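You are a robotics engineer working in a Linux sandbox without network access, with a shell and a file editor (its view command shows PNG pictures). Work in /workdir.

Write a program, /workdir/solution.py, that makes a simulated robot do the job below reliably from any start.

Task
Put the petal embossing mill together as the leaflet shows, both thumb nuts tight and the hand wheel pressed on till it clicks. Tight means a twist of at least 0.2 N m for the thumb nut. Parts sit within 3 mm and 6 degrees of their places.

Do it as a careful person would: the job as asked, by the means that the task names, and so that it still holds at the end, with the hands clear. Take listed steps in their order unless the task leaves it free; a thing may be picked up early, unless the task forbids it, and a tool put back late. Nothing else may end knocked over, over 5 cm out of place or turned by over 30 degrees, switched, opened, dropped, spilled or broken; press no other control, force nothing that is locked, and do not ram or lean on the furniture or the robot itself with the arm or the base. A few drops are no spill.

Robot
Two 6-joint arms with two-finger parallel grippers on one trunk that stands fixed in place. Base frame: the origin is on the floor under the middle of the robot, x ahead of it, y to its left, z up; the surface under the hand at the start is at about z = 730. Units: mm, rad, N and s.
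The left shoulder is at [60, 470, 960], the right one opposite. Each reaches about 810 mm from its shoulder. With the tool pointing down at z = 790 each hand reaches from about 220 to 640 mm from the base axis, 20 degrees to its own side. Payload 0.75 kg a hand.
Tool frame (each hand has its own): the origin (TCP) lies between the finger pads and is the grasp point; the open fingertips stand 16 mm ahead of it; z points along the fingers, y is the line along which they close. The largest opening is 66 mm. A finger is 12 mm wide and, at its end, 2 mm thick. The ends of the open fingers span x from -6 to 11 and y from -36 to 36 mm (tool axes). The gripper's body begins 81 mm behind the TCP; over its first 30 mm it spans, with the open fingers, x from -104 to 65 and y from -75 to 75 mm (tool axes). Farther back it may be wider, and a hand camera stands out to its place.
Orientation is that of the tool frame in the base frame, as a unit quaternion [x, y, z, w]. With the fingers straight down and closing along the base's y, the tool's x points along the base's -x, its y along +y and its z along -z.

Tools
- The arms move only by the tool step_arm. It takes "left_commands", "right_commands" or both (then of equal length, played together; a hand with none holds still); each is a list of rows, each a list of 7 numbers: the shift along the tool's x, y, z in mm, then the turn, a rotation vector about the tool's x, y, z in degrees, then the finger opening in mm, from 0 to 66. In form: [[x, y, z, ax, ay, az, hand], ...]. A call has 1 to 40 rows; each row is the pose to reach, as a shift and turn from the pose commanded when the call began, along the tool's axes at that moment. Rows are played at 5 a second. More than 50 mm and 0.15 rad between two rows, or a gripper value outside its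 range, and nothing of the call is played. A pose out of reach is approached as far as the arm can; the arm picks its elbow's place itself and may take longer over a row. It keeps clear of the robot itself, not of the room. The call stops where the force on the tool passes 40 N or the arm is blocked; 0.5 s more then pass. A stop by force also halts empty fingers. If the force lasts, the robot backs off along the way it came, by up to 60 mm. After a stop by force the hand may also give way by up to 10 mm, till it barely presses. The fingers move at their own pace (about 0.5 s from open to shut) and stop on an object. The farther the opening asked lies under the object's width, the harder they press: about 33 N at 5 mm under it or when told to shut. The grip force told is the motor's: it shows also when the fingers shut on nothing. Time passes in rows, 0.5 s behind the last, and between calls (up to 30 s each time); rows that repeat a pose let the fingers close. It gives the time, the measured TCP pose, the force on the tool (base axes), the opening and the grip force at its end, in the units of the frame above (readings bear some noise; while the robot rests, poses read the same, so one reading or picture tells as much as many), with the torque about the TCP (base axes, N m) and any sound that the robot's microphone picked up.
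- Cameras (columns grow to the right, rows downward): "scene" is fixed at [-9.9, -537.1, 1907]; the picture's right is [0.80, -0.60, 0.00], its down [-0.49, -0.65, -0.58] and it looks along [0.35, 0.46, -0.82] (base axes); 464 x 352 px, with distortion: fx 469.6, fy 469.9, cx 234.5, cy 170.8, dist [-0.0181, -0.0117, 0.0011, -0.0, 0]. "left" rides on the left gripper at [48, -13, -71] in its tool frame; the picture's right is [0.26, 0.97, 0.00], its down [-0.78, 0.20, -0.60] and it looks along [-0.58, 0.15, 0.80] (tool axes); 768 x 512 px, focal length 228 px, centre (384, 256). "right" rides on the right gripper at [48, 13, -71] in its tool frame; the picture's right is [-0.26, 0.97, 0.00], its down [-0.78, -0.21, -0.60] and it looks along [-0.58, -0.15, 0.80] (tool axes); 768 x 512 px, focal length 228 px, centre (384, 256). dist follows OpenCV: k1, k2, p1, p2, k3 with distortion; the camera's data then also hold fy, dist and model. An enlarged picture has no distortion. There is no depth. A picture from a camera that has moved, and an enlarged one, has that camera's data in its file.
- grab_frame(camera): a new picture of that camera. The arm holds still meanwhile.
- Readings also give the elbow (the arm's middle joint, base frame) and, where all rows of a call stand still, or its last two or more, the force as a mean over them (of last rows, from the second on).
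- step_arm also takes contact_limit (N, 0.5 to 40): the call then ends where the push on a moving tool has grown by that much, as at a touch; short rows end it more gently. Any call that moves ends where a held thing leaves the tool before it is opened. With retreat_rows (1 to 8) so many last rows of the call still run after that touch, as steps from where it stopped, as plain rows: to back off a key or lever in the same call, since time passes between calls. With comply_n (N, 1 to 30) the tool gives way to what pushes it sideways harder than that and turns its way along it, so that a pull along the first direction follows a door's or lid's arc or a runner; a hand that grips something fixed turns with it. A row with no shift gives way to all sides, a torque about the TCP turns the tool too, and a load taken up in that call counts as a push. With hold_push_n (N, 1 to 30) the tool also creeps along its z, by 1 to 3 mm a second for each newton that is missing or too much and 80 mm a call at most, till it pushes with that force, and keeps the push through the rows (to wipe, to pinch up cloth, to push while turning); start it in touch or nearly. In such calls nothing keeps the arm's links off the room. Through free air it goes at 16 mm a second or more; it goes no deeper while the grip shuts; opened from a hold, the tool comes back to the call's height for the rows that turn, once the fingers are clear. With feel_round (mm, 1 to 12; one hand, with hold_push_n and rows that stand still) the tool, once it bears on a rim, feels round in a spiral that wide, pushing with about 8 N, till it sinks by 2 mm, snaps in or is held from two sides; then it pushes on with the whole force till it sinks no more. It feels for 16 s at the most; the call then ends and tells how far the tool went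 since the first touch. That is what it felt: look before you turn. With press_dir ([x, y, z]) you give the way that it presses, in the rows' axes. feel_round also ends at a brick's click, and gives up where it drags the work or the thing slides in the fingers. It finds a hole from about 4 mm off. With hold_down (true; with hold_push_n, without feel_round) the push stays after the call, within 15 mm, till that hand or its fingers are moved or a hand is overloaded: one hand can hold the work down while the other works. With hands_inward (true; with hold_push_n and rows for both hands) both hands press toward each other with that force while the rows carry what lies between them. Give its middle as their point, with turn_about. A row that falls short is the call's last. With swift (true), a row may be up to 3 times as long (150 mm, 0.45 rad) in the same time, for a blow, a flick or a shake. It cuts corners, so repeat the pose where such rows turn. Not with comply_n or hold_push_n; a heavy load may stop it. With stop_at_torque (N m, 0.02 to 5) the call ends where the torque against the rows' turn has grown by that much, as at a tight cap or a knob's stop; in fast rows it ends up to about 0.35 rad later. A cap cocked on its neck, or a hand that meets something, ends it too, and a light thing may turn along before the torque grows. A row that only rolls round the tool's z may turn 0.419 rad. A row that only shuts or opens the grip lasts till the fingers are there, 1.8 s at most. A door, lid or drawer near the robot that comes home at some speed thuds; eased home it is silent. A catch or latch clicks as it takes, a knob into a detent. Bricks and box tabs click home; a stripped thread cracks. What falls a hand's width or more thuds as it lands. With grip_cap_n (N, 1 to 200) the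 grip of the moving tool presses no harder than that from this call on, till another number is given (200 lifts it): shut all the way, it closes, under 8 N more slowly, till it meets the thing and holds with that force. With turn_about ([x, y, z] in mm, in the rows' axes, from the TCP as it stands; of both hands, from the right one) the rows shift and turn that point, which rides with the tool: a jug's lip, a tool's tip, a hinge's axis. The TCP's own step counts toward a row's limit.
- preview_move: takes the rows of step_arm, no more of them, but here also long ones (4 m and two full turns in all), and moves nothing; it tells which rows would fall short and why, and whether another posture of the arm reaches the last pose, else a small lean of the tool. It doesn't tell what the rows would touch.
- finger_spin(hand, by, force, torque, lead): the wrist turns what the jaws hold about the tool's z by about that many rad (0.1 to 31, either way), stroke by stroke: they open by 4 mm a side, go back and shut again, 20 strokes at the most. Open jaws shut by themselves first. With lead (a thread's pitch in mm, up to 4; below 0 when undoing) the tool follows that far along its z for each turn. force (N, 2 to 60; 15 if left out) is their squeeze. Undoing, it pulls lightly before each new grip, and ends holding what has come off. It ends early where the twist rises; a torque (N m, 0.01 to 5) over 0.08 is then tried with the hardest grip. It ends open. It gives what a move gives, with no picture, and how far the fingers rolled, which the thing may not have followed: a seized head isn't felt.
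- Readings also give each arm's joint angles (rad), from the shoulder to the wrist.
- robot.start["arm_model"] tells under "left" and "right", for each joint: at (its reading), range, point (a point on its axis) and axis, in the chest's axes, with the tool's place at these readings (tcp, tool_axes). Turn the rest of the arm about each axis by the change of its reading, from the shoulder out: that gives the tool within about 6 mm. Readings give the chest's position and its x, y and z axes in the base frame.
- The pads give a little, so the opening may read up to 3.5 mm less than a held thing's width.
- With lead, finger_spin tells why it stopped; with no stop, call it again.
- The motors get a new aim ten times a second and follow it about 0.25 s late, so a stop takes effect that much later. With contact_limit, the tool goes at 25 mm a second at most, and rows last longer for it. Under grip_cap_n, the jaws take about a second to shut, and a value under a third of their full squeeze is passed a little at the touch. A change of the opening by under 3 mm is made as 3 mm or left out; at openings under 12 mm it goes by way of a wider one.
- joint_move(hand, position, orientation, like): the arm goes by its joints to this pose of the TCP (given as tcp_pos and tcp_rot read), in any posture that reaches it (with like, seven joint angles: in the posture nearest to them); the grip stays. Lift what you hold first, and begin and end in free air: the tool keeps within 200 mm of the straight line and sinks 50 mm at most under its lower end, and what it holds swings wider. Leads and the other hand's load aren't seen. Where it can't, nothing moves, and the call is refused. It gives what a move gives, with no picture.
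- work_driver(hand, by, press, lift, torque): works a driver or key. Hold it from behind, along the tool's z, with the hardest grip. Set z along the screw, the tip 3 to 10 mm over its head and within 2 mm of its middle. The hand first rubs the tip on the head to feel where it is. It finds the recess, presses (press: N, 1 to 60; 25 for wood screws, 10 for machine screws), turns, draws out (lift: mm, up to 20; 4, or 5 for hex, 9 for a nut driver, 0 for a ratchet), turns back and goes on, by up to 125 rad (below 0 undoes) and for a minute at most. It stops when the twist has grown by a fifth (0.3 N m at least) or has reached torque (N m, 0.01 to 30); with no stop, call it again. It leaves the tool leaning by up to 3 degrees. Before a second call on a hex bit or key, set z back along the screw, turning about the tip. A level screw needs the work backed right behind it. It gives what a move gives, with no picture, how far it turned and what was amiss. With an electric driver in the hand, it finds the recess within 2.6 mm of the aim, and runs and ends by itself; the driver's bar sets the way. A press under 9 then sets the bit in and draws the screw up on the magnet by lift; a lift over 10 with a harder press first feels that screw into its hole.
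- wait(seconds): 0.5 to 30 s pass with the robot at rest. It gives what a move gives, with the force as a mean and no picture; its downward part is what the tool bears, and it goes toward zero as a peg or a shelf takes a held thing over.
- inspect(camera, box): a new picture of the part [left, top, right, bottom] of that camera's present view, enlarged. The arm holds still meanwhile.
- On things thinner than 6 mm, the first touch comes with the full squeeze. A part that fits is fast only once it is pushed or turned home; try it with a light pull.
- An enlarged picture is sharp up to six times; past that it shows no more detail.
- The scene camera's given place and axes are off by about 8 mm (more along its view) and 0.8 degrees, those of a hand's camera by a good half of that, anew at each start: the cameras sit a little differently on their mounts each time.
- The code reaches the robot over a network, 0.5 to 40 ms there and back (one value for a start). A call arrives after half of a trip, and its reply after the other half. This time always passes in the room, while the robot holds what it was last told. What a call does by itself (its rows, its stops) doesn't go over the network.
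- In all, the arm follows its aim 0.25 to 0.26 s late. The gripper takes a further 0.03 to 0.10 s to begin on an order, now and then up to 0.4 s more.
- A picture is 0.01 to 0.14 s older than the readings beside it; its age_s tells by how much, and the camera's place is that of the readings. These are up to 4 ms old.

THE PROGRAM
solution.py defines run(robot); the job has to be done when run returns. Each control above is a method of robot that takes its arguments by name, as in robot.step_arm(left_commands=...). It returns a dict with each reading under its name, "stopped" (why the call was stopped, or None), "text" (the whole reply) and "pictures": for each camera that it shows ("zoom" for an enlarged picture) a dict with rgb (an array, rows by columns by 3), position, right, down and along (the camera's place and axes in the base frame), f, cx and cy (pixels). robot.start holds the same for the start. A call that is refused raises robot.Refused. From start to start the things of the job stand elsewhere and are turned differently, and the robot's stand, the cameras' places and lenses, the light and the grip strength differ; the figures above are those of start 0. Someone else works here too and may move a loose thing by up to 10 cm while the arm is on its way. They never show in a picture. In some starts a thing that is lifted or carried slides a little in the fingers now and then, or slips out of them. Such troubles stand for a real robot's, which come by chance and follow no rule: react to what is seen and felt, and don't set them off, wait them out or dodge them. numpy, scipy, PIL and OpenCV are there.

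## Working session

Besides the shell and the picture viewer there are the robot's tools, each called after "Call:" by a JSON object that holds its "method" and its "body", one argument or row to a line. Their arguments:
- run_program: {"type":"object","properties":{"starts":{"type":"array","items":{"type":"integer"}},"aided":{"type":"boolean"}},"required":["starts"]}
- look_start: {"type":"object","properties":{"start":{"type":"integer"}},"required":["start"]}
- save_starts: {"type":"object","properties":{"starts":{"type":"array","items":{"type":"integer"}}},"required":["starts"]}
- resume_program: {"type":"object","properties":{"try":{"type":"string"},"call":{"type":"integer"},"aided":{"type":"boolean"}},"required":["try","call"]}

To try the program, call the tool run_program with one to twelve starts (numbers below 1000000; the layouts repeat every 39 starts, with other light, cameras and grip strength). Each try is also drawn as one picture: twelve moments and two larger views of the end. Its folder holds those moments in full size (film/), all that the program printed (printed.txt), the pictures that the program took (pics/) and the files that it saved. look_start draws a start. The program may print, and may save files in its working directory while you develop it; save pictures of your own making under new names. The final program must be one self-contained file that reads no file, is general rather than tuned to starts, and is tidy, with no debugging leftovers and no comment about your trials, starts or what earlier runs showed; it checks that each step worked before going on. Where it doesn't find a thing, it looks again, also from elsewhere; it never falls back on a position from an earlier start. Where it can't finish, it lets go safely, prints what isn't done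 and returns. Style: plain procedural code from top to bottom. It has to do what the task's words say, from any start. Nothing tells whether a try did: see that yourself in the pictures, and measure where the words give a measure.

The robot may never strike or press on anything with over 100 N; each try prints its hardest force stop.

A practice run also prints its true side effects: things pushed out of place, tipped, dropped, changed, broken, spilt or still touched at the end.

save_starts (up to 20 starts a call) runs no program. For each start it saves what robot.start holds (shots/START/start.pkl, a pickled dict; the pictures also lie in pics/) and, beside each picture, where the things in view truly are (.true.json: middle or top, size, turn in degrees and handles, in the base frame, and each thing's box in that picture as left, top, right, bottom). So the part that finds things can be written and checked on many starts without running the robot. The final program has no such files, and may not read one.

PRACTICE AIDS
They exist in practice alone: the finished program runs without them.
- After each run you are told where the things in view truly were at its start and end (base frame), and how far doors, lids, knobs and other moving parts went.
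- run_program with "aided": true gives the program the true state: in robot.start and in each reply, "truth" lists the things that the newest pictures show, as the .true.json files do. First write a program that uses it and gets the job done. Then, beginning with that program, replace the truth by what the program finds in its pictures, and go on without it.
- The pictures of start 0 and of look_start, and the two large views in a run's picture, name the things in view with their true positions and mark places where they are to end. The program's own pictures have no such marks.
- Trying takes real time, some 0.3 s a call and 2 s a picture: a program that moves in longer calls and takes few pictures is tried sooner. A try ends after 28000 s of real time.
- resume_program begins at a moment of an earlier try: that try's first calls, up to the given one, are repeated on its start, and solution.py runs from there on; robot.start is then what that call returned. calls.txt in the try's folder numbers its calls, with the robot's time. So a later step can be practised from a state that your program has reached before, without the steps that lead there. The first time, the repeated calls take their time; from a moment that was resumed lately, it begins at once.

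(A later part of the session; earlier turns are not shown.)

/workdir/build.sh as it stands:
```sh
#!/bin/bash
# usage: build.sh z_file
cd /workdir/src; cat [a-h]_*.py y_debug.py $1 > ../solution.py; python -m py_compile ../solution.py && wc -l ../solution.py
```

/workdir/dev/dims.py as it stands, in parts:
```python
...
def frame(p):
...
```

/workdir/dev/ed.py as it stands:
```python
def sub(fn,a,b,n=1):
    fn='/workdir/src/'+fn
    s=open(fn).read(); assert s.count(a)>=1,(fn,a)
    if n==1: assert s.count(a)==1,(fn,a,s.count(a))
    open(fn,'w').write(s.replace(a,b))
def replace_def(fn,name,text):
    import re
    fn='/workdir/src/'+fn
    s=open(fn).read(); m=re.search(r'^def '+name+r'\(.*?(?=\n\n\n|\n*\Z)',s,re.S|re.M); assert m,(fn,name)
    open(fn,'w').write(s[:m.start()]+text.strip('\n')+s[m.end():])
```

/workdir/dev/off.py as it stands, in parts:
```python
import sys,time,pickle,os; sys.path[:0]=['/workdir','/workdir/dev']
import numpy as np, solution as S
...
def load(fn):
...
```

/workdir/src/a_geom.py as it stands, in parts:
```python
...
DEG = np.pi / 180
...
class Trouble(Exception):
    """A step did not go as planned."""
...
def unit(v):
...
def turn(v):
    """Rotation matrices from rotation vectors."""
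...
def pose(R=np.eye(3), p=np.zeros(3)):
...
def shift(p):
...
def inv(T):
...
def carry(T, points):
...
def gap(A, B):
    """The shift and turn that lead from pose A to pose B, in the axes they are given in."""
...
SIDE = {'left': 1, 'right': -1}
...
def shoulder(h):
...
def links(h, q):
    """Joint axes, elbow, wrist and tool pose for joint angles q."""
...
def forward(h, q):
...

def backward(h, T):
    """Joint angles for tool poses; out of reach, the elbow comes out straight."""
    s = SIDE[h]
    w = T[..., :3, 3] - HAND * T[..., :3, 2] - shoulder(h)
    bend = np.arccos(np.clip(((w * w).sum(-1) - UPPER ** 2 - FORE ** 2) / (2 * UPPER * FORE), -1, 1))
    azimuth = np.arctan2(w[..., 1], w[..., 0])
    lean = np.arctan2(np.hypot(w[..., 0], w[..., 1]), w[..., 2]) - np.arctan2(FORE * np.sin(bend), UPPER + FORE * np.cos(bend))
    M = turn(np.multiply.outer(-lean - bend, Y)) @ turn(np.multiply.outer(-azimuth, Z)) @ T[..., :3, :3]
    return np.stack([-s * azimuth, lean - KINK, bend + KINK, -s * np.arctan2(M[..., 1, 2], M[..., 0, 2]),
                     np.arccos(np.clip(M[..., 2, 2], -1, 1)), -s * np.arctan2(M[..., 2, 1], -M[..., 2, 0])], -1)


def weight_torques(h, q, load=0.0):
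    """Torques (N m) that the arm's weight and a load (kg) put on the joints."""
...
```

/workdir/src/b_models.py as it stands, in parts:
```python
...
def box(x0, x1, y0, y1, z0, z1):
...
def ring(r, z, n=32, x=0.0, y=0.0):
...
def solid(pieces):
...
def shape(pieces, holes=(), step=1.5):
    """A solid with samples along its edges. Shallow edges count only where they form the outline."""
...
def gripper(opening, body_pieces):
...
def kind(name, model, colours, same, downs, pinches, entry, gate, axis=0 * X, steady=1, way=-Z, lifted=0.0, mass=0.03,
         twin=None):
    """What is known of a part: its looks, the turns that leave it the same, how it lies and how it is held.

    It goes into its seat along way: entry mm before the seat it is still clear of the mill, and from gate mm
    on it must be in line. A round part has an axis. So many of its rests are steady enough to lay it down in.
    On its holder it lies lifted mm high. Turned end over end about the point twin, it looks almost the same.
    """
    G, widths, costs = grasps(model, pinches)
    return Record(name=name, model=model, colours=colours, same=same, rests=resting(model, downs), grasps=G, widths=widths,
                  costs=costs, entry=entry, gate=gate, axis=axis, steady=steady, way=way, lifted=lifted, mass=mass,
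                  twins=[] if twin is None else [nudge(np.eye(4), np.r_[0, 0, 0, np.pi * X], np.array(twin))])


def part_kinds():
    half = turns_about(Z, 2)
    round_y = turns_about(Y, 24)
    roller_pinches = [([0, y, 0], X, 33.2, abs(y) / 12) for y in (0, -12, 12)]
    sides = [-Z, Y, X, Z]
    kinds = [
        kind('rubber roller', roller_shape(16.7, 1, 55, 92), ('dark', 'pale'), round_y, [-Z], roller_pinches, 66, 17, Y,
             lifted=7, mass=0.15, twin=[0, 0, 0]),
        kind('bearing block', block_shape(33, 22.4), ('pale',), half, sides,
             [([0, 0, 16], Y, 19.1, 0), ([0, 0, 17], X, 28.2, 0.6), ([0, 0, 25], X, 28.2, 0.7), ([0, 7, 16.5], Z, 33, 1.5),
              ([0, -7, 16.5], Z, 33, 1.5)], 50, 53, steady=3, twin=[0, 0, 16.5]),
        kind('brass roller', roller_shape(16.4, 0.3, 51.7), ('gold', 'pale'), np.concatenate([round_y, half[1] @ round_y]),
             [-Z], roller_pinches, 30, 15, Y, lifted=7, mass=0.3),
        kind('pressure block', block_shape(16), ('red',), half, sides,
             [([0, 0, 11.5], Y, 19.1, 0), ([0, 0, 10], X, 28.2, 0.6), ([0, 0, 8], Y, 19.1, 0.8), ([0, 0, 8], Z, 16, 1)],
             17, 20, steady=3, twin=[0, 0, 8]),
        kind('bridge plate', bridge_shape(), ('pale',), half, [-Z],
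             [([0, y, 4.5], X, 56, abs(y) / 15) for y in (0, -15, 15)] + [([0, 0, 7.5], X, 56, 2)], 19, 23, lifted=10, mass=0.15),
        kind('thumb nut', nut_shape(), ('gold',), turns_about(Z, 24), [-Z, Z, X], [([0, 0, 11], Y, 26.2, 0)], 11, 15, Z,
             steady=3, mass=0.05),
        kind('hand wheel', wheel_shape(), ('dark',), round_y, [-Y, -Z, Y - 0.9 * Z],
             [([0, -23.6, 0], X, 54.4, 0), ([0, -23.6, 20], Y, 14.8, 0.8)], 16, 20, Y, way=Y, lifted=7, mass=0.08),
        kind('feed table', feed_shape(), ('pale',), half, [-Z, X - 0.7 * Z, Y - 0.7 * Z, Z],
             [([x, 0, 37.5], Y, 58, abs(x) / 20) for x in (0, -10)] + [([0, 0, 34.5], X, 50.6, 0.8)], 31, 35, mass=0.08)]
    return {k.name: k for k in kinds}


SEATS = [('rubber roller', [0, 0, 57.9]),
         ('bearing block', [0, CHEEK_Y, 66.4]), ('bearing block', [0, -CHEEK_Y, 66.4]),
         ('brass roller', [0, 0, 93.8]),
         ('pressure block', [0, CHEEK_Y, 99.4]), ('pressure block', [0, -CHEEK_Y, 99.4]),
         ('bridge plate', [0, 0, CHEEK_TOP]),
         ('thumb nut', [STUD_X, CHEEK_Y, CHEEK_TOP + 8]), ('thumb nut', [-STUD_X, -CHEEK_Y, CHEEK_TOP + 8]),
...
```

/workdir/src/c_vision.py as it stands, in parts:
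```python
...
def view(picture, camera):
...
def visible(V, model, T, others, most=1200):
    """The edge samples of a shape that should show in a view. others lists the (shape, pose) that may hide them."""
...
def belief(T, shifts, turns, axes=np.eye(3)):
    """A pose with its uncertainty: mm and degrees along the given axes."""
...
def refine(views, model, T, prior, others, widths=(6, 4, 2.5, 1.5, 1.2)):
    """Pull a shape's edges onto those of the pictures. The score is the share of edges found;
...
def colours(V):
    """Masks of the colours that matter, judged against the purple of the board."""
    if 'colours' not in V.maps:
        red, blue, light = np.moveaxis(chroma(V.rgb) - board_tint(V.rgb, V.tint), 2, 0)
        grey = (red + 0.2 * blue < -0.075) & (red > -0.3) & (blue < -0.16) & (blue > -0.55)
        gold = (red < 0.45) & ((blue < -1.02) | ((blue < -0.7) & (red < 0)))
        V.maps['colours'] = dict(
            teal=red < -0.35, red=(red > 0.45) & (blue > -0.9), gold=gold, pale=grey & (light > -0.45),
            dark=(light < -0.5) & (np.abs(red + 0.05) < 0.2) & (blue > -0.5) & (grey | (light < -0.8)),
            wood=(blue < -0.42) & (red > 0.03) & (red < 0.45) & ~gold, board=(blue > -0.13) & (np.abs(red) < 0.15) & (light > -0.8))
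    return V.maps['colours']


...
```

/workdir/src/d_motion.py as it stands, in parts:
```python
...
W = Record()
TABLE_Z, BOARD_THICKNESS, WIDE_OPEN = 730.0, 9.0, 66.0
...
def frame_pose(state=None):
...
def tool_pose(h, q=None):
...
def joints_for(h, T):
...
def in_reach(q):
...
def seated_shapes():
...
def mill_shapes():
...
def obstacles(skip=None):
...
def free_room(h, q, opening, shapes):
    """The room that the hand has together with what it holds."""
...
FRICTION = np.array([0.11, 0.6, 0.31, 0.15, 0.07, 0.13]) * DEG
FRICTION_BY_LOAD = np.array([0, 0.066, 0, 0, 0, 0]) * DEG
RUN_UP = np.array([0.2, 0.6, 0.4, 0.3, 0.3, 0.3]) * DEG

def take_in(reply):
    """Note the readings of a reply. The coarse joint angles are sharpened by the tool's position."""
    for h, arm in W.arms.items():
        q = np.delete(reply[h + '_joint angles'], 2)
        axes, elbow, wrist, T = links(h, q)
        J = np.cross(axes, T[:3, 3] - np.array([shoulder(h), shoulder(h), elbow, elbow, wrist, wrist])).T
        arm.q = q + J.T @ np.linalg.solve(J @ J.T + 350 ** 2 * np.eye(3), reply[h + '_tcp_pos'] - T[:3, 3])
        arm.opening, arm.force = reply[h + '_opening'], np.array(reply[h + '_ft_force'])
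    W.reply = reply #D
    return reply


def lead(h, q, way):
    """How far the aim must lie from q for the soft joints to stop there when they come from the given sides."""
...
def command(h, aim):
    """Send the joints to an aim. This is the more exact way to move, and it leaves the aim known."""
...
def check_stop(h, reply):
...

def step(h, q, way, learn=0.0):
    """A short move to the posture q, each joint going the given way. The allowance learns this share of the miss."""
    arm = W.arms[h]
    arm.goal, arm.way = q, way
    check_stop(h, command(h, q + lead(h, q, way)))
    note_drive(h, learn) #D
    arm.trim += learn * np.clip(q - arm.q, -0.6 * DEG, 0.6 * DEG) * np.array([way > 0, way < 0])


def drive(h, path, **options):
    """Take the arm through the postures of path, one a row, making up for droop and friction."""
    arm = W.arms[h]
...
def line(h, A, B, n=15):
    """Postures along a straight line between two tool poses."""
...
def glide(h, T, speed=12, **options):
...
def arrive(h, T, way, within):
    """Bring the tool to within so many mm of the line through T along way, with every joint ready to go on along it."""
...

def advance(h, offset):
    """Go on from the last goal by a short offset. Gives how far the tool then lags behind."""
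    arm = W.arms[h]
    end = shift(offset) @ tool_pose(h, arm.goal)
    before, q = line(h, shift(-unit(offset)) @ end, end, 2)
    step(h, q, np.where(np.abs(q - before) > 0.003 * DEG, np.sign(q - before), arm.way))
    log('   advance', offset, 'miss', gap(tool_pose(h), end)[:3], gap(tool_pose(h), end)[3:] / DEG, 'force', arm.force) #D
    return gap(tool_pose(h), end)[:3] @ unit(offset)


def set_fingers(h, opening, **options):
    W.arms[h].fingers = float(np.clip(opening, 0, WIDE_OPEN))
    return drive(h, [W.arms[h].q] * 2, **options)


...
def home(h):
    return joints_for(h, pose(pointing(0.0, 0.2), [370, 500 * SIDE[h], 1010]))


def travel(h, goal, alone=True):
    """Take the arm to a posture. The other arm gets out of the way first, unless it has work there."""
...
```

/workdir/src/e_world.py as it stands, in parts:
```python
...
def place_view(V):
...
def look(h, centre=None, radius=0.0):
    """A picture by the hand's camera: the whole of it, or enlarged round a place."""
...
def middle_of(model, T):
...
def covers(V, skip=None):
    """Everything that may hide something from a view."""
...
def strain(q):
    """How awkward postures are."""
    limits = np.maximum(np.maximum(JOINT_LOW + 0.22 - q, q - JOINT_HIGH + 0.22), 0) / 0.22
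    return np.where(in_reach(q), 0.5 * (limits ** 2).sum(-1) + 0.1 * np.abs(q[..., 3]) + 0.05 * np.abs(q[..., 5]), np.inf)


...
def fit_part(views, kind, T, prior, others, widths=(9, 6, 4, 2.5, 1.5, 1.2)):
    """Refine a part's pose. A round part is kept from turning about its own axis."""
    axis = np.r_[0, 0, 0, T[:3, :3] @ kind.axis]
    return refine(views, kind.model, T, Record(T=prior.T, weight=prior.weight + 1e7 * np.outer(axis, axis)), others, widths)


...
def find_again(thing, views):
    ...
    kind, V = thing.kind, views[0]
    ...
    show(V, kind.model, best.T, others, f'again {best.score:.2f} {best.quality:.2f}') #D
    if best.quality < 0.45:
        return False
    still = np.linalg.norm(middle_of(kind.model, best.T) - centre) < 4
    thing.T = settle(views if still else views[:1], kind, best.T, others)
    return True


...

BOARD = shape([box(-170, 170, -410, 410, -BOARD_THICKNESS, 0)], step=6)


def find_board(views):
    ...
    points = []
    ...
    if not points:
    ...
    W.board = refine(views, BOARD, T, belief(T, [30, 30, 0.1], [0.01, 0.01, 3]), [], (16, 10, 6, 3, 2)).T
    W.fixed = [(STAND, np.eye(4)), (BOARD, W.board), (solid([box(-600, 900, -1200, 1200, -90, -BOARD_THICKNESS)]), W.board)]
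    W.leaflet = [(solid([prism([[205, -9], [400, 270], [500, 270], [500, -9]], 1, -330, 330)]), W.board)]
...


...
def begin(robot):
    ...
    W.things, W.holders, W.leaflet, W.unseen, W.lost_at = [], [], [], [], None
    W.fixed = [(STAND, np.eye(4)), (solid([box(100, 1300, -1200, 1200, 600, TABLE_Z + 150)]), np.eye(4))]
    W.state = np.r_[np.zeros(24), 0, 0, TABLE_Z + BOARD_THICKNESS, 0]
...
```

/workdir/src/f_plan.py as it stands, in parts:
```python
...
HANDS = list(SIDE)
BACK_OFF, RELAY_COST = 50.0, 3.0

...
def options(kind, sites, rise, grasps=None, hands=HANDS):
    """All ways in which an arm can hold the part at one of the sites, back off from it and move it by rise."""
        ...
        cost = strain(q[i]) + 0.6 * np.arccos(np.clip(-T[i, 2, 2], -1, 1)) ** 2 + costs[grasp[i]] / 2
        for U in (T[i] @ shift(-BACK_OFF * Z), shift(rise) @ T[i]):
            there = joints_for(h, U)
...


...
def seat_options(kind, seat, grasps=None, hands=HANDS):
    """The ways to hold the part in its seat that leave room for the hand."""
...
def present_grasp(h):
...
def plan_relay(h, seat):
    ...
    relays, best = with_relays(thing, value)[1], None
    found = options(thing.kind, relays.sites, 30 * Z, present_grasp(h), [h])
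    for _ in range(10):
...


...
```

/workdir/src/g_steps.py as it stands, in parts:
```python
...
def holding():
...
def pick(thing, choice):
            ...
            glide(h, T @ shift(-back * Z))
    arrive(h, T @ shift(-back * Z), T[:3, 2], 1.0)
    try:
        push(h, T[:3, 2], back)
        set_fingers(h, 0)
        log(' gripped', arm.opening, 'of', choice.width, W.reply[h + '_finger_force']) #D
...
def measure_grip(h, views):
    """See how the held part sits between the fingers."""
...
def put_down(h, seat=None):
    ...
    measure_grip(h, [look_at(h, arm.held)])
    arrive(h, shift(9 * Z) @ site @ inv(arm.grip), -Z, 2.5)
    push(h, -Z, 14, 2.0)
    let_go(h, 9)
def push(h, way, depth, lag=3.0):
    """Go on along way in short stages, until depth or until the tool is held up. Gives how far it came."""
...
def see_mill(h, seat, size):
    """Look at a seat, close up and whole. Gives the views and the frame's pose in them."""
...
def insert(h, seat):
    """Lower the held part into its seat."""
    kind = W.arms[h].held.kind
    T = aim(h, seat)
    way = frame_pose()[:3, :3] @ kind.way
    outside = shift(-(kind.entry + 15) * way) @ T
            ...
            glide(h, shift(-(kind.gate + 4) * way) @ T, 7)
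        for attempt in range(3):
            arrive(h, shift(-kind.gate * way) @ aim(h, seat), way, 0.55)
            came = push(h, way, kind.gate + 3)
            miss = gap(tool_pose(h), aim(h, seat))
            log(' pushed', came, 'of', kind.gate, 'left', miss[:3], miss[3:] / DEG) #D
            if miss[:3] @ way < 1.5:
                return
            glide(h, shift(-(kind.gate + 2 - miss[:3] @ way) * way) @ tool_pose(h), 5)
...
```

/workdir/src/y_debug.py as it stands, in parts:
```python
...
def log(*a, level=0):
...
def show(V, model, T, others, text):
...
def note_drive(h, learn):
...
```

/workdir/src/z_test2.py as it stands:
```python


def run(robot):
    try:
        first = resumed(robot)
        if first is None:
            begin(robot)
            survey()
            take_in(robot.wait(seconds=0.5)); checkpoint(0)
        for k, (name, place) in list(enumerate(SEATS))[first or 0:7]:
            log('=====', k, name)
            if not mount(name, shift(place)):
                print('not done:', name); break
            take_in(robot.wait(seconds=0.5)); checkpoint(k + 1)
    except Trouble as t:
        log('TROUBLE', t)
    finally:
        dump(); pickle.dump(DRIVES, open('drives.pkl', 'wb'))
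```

View /tmp/m.jpg

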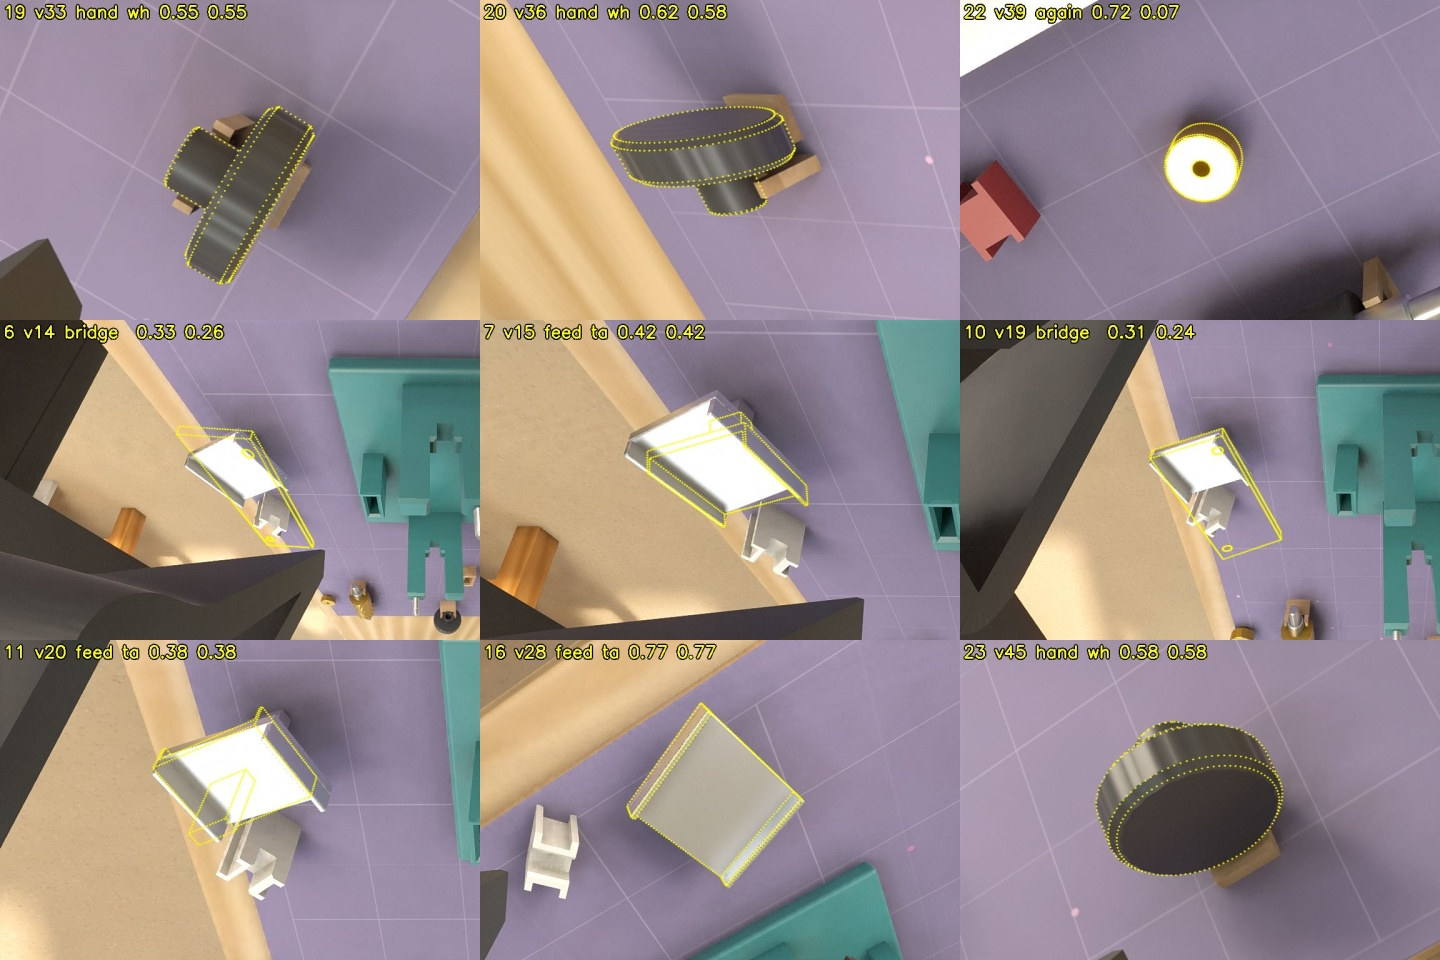

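```bash
cd /workdir; python - <<'E'
import sys; sys.path.insert(0,'/workdir/dev')
from ed import *
# colours, wheel score
sub('c_vision.py',"""        V.maps['colours'] = dict(
            teal=red < -0.35, red=(red > 0.45) & (blue > -0.9), gold=gold, pale""","""        n, glare = cv2.connectedComponents(cv2.dilate((V.rgb.min(2) > 225).astype(np.uint8), np.ones((5, 5))))
        gold |= (glare > 0) & (np.bincount(glare[gold], minlength=n) > 2 * np.sqrt(np.bincount(glare.ravel(), minlength=n)))[glare]
        V.maps['colours'] = dict(
            teal=red < -0.35, red=(red > 0.45) & (blue > -0.9), gold=gold, pale""")
sub('b_models.py',"         twin=None):","         twin=None, crisp=1.0):")
sub('b_models.py',"it looks almost the same.\n","it looks almost the same.\n    crisp tells how well its edges show.\n")
sub('b_models.py',"lifted=lifted, mass=mass,\n","lifted=lifted, mass=mass, crisp=crisp,\n")
sub('b_models.py',"lifted=7, mass=0.08),","lifted=7, mass=0.08, crisp=0.78),")
sub('e_world.py',"    return refine(views, kind.model, T, Record(T=prior.T, weight=prior.weight + 1e7 * np.outer(axis, axis)), others, widths)",
"""    fit = refine(views, kind.model, T, Record(T=prior.T, weight=prior.weight + 1e7 * np.outer(axis, axis)), others, widths)
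    fit.score /= kind.crisp
    return fit""")
sub('e_world.py',"""    if best.quality < 0.45:
        return False
    still = np.linalg.norm(middle_of(kind.model, best.T) - centre) < 4
""","""    still = np.linalg.norm(middle_of(kind.model, best.T) - centre) < 4
    if best.quality < 0.45 and not (still and best.score > 0.65):
        return False
""")
# wall
sub('e_world.py',"(solid([box(-600, 900, -1200, 1200, -90, -BOARD_THICKNESS)]), W.board)]","(solid([box(-600, 900, -1200, 1200, -90, -BOARD_THICKNESS)]), W.board),\n               (WALL, W.board)]")
sub('e_world.py',"BOARD = shape([box(-170, 170, -410, 410, -BOARD_THICKNESS, 0)], step=6)","BOARD = shape([box(-170, 170, -410, 410, -BOARD_THICKNESS, 0)], step=6)\nWALL = solid([box(-600, 900, 560, 900, -90, 900)])")
sub('e_world.py',"TABLE_Z + 150)]), np.eye(4))]","TABLE_Z + 150)]), np.eye(4)),\n               (WALL, shift([400, 30, TABLE_Z]))]")
sub('d_motion.py',"[370, 500 * SIDE[h], 1010]","[340, 445 * SIDE[h], 1010]")
# load
sub('e_world.py',"""    return np.where(in_reach(q), 0.5 * (limits ** 2).sum(-1) + 0.1 * np.abs(q[..., 3]) + 0.05 * np.abs(q[..., 5]), np.inf)""",
"""    stretch = np.maximum(0.95 - q[..., 2], 0) / 0.3
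    return np.where(in_reach(q), 0.5 * (limits ** 2).sum(-1) + stretch ** 2 + 0.1 * np.abs(q[..., 3]) + 0.05 * np.abs(q[..., 5]), np.inf)""")
sub('f_plan.py',"""        for U in (T[i] @ shift(-BACK_OFF * Z), shift(rise) @ T[i]):""","""        load = weight_torques(h, q[i], kind.mass)[:, 1]
        cost += np.where(load < SHOULDER_LOAD, 0.8 * np.maximum(load - SHOULDER_LOAD + 1.5, 0) ** 2, np.inf)
        for U in (T[i] @ shift(-BACK_OFF * Z), shift(rise) @ T[i]):""")
sub('f_plan.py',"BACK_OFF, RELAY_COST = 50.0, 3.0","BACK_OFF, RELAY_COST, SHOULDER_LOAD = 50.0, 3.0, 12.6")
# trims
replace_def('d_motion.py','step','''
def step(h, q, way, learn=0.0):
    """A short move to the posture q, each joint going the given way. The allowance learns this share of the miss."""
    arm = W.arms[h]
    arm.goal, arm.way = q, way
    check_stop(h, command(h, q + lead(h, q, way)))
    note_drive(h, learn) #D
    J = lever_arms(h, q) * FRICTION ** 0.5
    miss = 0.25 * (q - arm.q) + 0.75 * FRICTION ** 0.5 * (np.linalg.pinv(J) @ lever_arms(h, q) @ (q - arm.q))
    arm.trim = np.clip(arm.trim + learn * np.clip(miss, -0.6 * DEG, 0.6 * DEG) * np.array([way > 0, way < 0]), -0.9 * DEG, 0.9 * DEG)
''')
sub('d_motion.py',"""        axes, elbow, wrist, T = links(h, q)
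        J = np.cross(axes, T[:3, 3] - np.array([shoulder(h), shoulder(h), elbow, elbow, wrist, wrist])).T
        arm.q = q + J.T @ np.linalg.solve(J @ J.T + 350 ** 2 * np.eye(3), reply[h + '_tcp_pos'] - T[:3, 3])""","""        J = lever_arms(h, q)
        arm.q = q + J.T @ np.linalg.solve(J @ J.T + 350 ** 2 * np.eye(3), reply[h + '_tcp_pos'] - forward(h, q)[:3, 3])""")
sub('a_geom.py',"def backward(h, T):",'''def lever_arms(h, q):
    """How the tool's position changes with each joint."""
    axes, elbow, wrist, T = links(h, q)
    return np.cross(axes, T[:3, 3] - np.array([shoulder(h), shoulder(h), elbow, elbow, wrist, wrist])).T


def backward(h, T):''')
replace_def('d_motion.py','advance','''
def advance(h, offset):
    """Go on from the last goal by a short offset. Gives how far the tool then lags behind."""
    arm = W.arms[h]
    end = shift(offset) @ tool_pose(h, arm.goal)
    before, q = line(h, shift(-unit(offset)) @ end, end, 2)
    way = np.where(np.abs(q - before) > 0.02 * DEG, np.sign(q - before), arm.way)
    aim = arm.aim + q - arm.goal + lead(h, q, way) - lead(h, arm.goal, arm.way)
    arm.goal, arm.way = q, way
    check_stop(h, command(h, aim))
    note_drive(h, 0) #D
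    log('   advance', offset, 'miss', gap(tool_pose(h), end)[:3], gap(tool_pose(h), end)[3:] / DEG, 'force', arm.force) #D
    return gap(tool_pose(h), end)[:3] @ unit(offset)
''')
sub('d_motion.py',"RUN_UP = np.array([0.2, 0.6, 0.4, 0.3, 0.3, 0.3]) * DEG","RUN_UP = np.array([0.2, 0.7, 0.5, 0.3, 0.5, 0.3]) * DEG")
# pick: verify the final pose
sub('g_steps.py',"""    arrive(h, T @ shift(-back * Z), T[:3, 2], 1.0)
    try:
        push(h, T[:3, 2], back)
        set_fingers(h, 0)""","""    try:
        for attempt in range(3):
            arrive(h, T @ shift(-back * Z), T[:3, 2], 1.0)
            push(h, T[:3, 2], back)
            if np.linalg.norm(gap(tool_pose(h), T)[:3]) < 1.8 + attempt / 2:
                break
        set_fingers(h, 0)""")
sub('f_plan.py',"    found = options(thing.kind, relays.sites, 30 * Z, present_grasp(h), [h])","    found = options(thing.kind, shift(3 * Z) @ relays.sites, 30 * Z, present_grasp(h), [h])")
sub('g_steps.py',"""    arrive(h, shift(9 * Z) @ site @ inv(arm.grip), -Z, 2.5)
    push(h, -Z, 14, 2.0)""","""    arrive(h, shift(6 * Z) @ site @ inv(arm.grip), -Z, 2.5)
    push(h, -Z, 14, 2.0)""")
# peek
replace_def('g_steps.py','aim','''
def share_in_view(h, q):
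    """How much of the frame the held part would leave in view in a posture."""
    arm = W.arms[h]
    V = place_view(Record(hand=h, q=q, f=arm.focal, c=np.array([384, 256]), size=np.array([768, 512]), gripper=gripper(arm.opening, 1)))
    return len(visible(V, W.frame, frame_pose(), covers(V) + seated_shapes(), 9999)) / len(W.frame.at)


def peek(h):
    """If the held part hides the frame, step aside to see it and come back. Gives the frame's pose, or None if it is in view."""
    arm, here = W.arms[h], tool_pose(h)
    log(' share in view', share_in_view(h, arm.q)) #D
    if share_in_view(h, arm.q) > 0.05:
        return None
    asides = shift(carry(frame_pose(), ring(70, 8, 8)) - frame_pose()[:3, 3]) @ here
    q = joints_for(h, asides)
    usable = (strain(q) < 3) & (free_room(h, q, arm.opening, obstacles() + W.leaflet) > 8)
    worth = np.array([share_in_view(h, p) for p in q]) - 0.02 * strain(q)
    for i in [i for i in np.argsort(-worth) if usable[i]][:3]:
        glide(h, asides[i])
        F = see_mill(h, frame_pose()[:3, 3] + 90 * Z, 90)[1]
        log(' peek', worth[i], asides[i][:3, 3] - here[:3, 3]) #D
        glide(h, here)
        if F is not None:
            return F
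    raise Trouble('the frame is not to be seen')


def aim(h, seat, peeked=None):
    """The tool pose that has the held part in its seat, by new pictures of both."""
    arm = W.arms[h]
    model = arm.held.kind.model
    here, there = middle_of(model, tool_pose(h) @ arm.grip), middle_of(model, frame_pose() @ seat)
    place, size = 0.7 * here + 0.3 * there, 1.3 * model.radius + 0.4 * np.linalg.norm(here - there) + 8
    if peeked is None:
        views, F = see_mill(h, place, size)
    else:
        views = [look(h, place, size)]
        F = refine(views, W.frame, peeked, belief(peeked, 0.4, 0.15), covers(views[0]) + seated_shapes(), (3, 2, 1.2)).T
        log(' sliver', gap(peeked, F)[:3], gap(peeked, F)[3:] / DEG) #D
    measure_grip(h, views)
    if F is None:
        raise Trouble('the frame is not to be seen')
    show(views[0], [(model, views[0].tool @ arm.grip), (W.frame, F)], None, covers(views[0]) + mill_shapes(), 'aim') #D
    return F @ seat @ inv(arm.grip)
''')
sub('g_steps.py',"""    T = aim(h, seat)
    way =""","""    peeked = peek(h)
    T = aim(h, seat, peeked)
    way =""")
sub('g_steps.py',"@ aim(h, seat), way","@ aim(h, seat, peeked), way")
sub('g_steps.py',"gap(tool_pose(h), aim(h, seat))","gap(tool_pose(h), aim(h, seat, peeked))")
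E
./build.sh z_test2.py; cat > /tmp/t.py <<'E'
import sys; sys.path.insert(0,'/workdir/dev')
from off import *
d=load('/workdir/runs/013_start7/state.pkl')
h=holding(); arm=W.arms[h]; here=tool_pose(h)
print(share_in_view(h,arm.q))
asides = shift(carry(frame_pose(), ring(70, 8, 8)) - frame_pose()[:3, 3]) @ here
q=joints_for(h,asides); print([round(share_in_view(h,p),3) for p in q],strain(q))
for run in ('013_start7','013_start12','013_start0'):
  for k in range(0,7):
    try: load(f'/workdir/runs/{run}/state_{k}.pkl')
    except: continue
    name,place=SEATS[k]; kind=W.kinds[name]; seat=shift(place)
    f=seat_options(kind,seat); out=[]
    for i in np.argsort(f.cost)[:40:8]:
        h=HANDS[f.hand[i]]; arm=W.arms[h]; arm.held=Record(kind=kind); arm.grip=inv(f.T[i])@frame_pose()@seat; arm.opening=f.width[i]
        out.append((h[0],round(float(f.cost[i]),1),round(share_in_view(h,joints_for(h,shift((kind.entry+20)*Z)@f.T[i])),2))); arm.held=None
    print(run,name,out)
E
python /tmp/t.py; grep -n "380.2" runs/013_start7/calls.txt
```

```text
1747 ../solution.py
0.022218564845292957
[0.05, 0.058, 0.022, 0.02, 0.02, 0.004, 0.0, 0.04] [ inf 0.63 0.07 0.06 0.05 0.48  inf  inf]
013_start7 rubber roller [('l', 0.3, 0.12), ('l', 0.8, 0.11), ('l', 0.9, 0.11), ('l', 1.1, 0.1), ('l', 1.3, 0.13)]
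013_start7 bearing block [('l', 0.4, 0.15), ('l', 0.6, 0.14), ('l', 0.8, 0.08), ('l', 1.0, 0.07), ('l', 1.4, 0.18)]
013_start7 bearing block [('r', 0.5, 0.11), ('r', 0.8, 0.08), ('r', 1.1, 0.13), ('r', 1.2, 0.07), ('l', 1.3, 0.11)]
013_start7 brass roller [('l', 0.2, 0.08), ('l', 0.3, 0.09), ('l', 0.3, 0.08), ('l', 0.4, 0.09), ('l', 0.5, 0.1)]
013_start7 pressure block [('l', 0.9, 0.14), ('l', 1.2, 0.08), ('l', 1.6, 0.08), ('l', 1.6, 0.05), ('l', 2.0, 0.05)]
013_start7 pressure block [('r', 1.2, 0.08), ('r', 1.5, 0.07), ('r', 1.6, 0.08), ('r', 1.7, 0.07), ('r', 1.8, 0.07)]
013_start7 bridge plate [('l', 0.2, 0.01), ('l', 0.3, 0.0), ('r', 0.5, 0.0), ('r', 0.6, 0.0), ('r', 0.6, 0.0)]
013_start12 rubber roller [('l', 0.1, 0.13), ('l', 0.5, 0.09), ('l', 0.6, 0.11), ('l', 0.8, 0.11), ('l', 0.8, 0.11)]
013_start12 bearing block [('l', 0.4, 0.14), ('l', 0.6, 0.18), ('l', 0.6, 0.14), ('l', 0.8, 0.1), ('l', 1.0, 0.18)]
013_start12 bearing block [('l', 0.5, 0.18), ('l', 0.7, 0.13), ('l', 0.8, 0.07), ('l', 0.9, 0.06), ('r', 1.0, 0.09)]
013_start12 brass roller [('l', 0.1, 0.1), ('l', 0.1, 0.1), ('l', 0.1, 0.11), ('l', 0.2, 0.08), ('l', 0.2, 0.08)]
013_start12 pressure block [('l', 0.8, 0.13), ('l', 1.0, 0.1), ('l', 1.2, 0.06), ('l', 1.5, 0.07), ('l', 1.6, 0.07)]
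013_start12 pressure block [('l', 1.0, 0.14), ('l', 1.4, 0.08), ('r', 1.6, 0.08), ('r', 1.6, 0.09), ('l', 1.6, 0.12)]
013_start0 rubber roller [('l', 1.5, 0.14), ('l', 2.3, 0.14), ('l', 3.2, 0.11)]
013_start0 bearing block [('l', 0.8, 0.1), ('l', 1.0, 0.08), ('l', 1.3, 0.06), ('l', 1.7, 0.07)]
013_start0 bearing block [('r', 1.1, 0.08), ('r', 1.3, 0.07), ('r', 1.7, 0.09)]
013_start0 brass roller [('l', 1.4, 0.09), ('l', 1.6, 0.1), ('l', 1.8, 0.11), ('l', 2.2, 0.07), ('l', 2.2, 0.11)]
310:310 380.2 s wait
```

```bash
cd /workdir; for s in 0 7 12; do echo "# $s"; grep -A2 "\] bring" runs/013_start$s/log.txt | grep "  frame " | cut -c15-; done; cat > /tmp/t.py <<'E'
import sys; sys.path.insert(0,'/workdir/dev')
from off import *
d=load('/workdir/runs/013_start7/state.pkl')
h=holding(); arm=W.arms[h]; here=tool_pose(h)
for r,z in ((70,0),(100,0),(130,0),(100,50),(130,50)):
    asides = shift(carry(frame_pose(), ring(r, z, 12)) - frame_pose()[:3, 3]) @ here
    q=joints_for(h,asides); print(r,z,[round(share_in_view(h,p),2) if np.isfinite(s) else '-' for p,s in zip(q,strain(q))])
E
python /tmp/t.py
```

```text
# 0
   frame left 0.69 [-0.44  0.29 -0.78] [ 0.36 -0.04  0.1 ] 0.95
   frame left 0.73 [-0.28 -0.78  0.21] [ 0.16 -0.08  0.12] 1.69
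   frame right 0.71 [ 0.18 -0.46  0.23] [-0.2   0.03 -0.28] 0.56
   frame right 0.69 [ 0.1  -0.02  0.08] [-0.06  0.2  -0.05] 0.28
# 7
   frame left 0.68 [ 0.39 -0.59  0.62] [ 0.2  -0.37  0.05] 1.57
   frame left 0.72 [-0.39 -0.77  0.26] [ 0.15 -0.15  0.1 ] 2.16
   frame right 0.71 [-0.8   0.25  0.43] [-0.29 -0.01 -0.28] 2.62
   frame right 0.76 [ 0.44  0.22 -0.24] [-0.36  0.23 -0.17] 1.12
   frame left 0.72 [ 0.26 -0.47  0.26] [ 0.07 -0.13  0.12] 1.08
   frame right 0.75 [0.35 0.63 0.02] [-0.36 -0.31 -0.  ] 3.99
  frame seen False
  frame seen False
  frame seen False
  frame seen False
# 12
   frame left 0.74 [ 0.22  0.44 -0.14] [ 0.09 -0.28 -0.07] 0.81
   frame left 0.75 [-0.15  0.46 -0.02] [ 0.21 -0.13  0.1 ] 1.44
   frame left 0.74 [-0.26  0.61 -0.31] [ 0.13 -0.06  0.03] 1.27
   frame right 0.78 [-0.34 -0.43  0.52] [-0.4   0.17  0.19] 1.30
   frame left 0.75 [ 0.97 -0.65  0.13] [-0.16 -0.05  0.07] 3.30
70 0 ['-', '-', 0.07, 0.02, 0.01, 0.02, 0.03, 0.01, 0.0, '-', '-', '-']
100 0 ['-', '-', 0.04, 0.02, 0.02, 0.04, 0.02, 0.02, '-', '-', '-', '-']
130 0 ['-', '-', 0.03, 0.03, 0.02, 0.06, 0.03, 0.03, '-', '-', '-', '-']
100 50 ['-', '-', 0.06, 0.0, 0.0, 0.02, 0.03, 0.01, '-', '-', '-', '-']
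130 50 ['-', '-', 0.06, 0.0, 0.0, 0.03, 0.05, 0.02, '-', '-', '-', '-']
```

```bash
cd /workdir; python - <<'E'
import sys; sys.path.insert(0,'/workdir/dev')
from ed import *
replace_def('g_steps.py','peek','''
def peek(h):
    """Step aside to see the frame past the held part, and come back."""
    arm, here = W.arms[h], tool_pose(h)
    shifts = np.vstack([ring(r, z, 8) for r, z in ((50, 10), (90, 25))])
    turns = np.vstack([ring(0.3, z, 4) for z in (-0.5, 0, 0.5)])
    q = joints_for(h, pose(turn(turns) @ here[:3, :3], here[:3, 3] + shifts[:, None]).reshape(-1, 4, 4))
    q = q[(strain(q) < 2) & (np.abs(q - arm.q).max(1) < 1.2)]
    q = q[free_room(h, q, arm.opening, obstacles() + W.leaflet) > 12]
    worth = np.array([share_in_view(h, p) for p in q]) - 0.02 * strain(q) - 0.02 * np.abs(q - arm.q).sum(1)
    for i in np.argsort(-worth)[:12:4]:
        travel(h, q[i])
        log(' peek', worth[i], share_in_view(h, q[i]), gap(here, tool_pose(h))) #D
        if see_mill(h, frame_pose()[:3, 3] + 80 * Z, 100)[1] is not None:
            return travel(h, joints_for(h, here))
    raise Trouble('the frame is not to be seen')
''')
sub('g_steps.py','def aim(h, seat, peeked=None):\n    """The tool pose that has the held part in its seat, by new pictures of both."""','def aim(h, seat, blind):\n    """The tool pose that has the held part in its seat, by new pictures. If blind, the part hides most of the frame."""')
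sub('g_steps.py',"""    if peeked is None:
        views, F = see_mill(h, place, size)
    else:
        views = [look(h, place, size)]
        F = refine(views, W.frame, peeked, belief(peeked, 0.4, 0.15), covers(views[0]) + seated_shapes(), (3, 2, 1.2)).T
        log(' sliver', gap(peeked, F)[:3], gap(peeked, F)[3:] / DEG) #D
""","""    if blind:
        views, F = [look(h, place, size)], frame_pose()
        F = refine(views, W.frame, F, belief(F, 0.4, 0.15), covers(views[0]) + seated_shapes(), (3, 2, 1.2)).T
        log(' sliver', gap(frame_pose(), F)[:3], gap(frame_pose(), F)[3:] / DEG) #D
    else:
        views, F = see_mill(h, place, size)
""")
sub('g_steps.py',"    peeked = peek(h)\n","    blind = share_in_view(h, W.arms[h].q) < 0.04\n    if blind:\n        peek(h)\n")
sub('g_steps.py',"seat, peeked)","seat, blind)",3)
E
./build.sh z_test2.py; echo "013_start7 013_start12 013_start0" > dev/resume.txt
```

```text
1746 ../solution.py
```

Call:
{"method": "resume_program", "body": {
  "try": "013_start7",
  "call": 310
}}

```text
start 7: the program ran to its end; ended at 430 s after 38 calls; force stops 0; side effects: none; picture: runs/014_start7/film.png
truly, at the start (base frame, mm): rubber roller middle [340.0, 310.0, 763.0], turned 124.0 degrees; brass vein roller middle [340.0, -260.0, 763.0], turned -173.0 degrees; bearing block middle [441.0, 380.0, 755.0], turned -82.0 degrees; pressure block middle [392.0, 235.0, 747.0], turned -61.0 degrees; bearing block middle [444.0, -100.0, 755.0], turned 45.0 degrees; pressure block middle [564.0, -294.0, 747.0], turned -130.0 degrees; bridge plate middle [520.0, 300.0, 753.0], turned -90.0 degrees; feed table middle [336.0, 34.0, 761.0], turned -9.0 degrees; thumb nut middle [280.0, 379.0, 746.0],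 turned 40.0 degrees; thumb nut middle [578.0, -197.0, 746.0], turned 38.0 degrees; hand wheel middle [500.0, -306.0, 773.0], turned 90.0 degrees; mill frame middle [446.0, 30.0, 806.0], turned -90.0 degrees; purple craft board middle [430.0, 30.0, 751.0], turned -90.0 degrees; embossing mill leaflet middle [742.0, -21.0, 863.0], turned -86.0 degrees
truly, at the end (base frame, mm): rubber roller middle [460.0, 21.0, 797.0], turned 0.0 degrees; bearing block middle [460.0, -32.0, 822.0], turned -90.0 degrees; bridge plate middle [460.0, 29.0, 859.0], turned -90.0 degrees; feed table middle [336.0, 34.0, 761.0], turned -9.0 degrees; thumb nut middle [578.0, -197.0, 746.0], turned 38.0 degrees; hand wheel middle [500.0, -306.0, 773.0], turned 90.0 degrees; mill frame middle [446.0, 30.0, 806.0], turned -90.0 degrees; purple craft board middle [430.0, 30.0, 751.0], turned -90.0 degrees; embossing mill leaflet middle [742.0, -21.0, 863.0], turned -86.0 degrees; teal painting shirt middle [522.0, -729.0, 762.0], its own corners (two of the hem, then the upper outer ends) [[601.0, -725.0, 731.0], [529.0, -733.0, 731.0], [473.0, -631.0, 731.0], [577.0, -806.0, 731.0]], the middle of its top edge [438.0, -707.0, 735.0], 20% lying open
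```

```bash
cd /workdir && ls && wc -l src/*.py && cat dev/resume.txt && ls runs | tail -20 && tail -5 runs/014_start7/calls.txt && ls runs/014_start7 | head -50
```

```text
__pycache__
build.sh
dev
pics
runs
shots
solution.py
src
start0
  147 src/a_geom.py
  252 src/b_models.py
  184 src/c_vision.py
  276 src/d_motion.py
  396 src/e_world.py
  170 src/f_plan.py
  259 src/g_steps.py
   44 src/y_debug.py
   38 src/z_exp4.py
   41 src/z_exp5.py
   39 src/z_exp6.py
   23 src/z_test1.py
   18 src/z_test2.py
 1887 total
013_start7 013_start12 013_start0
005_start8
006_start0
006_start4
006_start9
007_start0
007_start4
007_start9
008_start0
008_start9
009_start0
010_start12
010_start7
010_start9
011_start9
012_start0
012_start9
013_start0
013_start12
013_start7
014_start7
344 426.8 s step_arm
345 428.9 s step_arm
346 428.9 s inspect
347 428.9 s grab_frame
348 430.2 s wait
calls.txt
drives.pkl
film
film.png
log.txt
pics
printed.txt
show_000.jpg
show_001.jpg
show_002.jpg
show_003.jpg
show_004.jpg
show_005.jpg
show_006.jpg
show_007.jpg
show_008.jpg
show_009.jpg
show_010.jpg
show_011.jpg
solution.py
state.pkl
state_7.pkl
```

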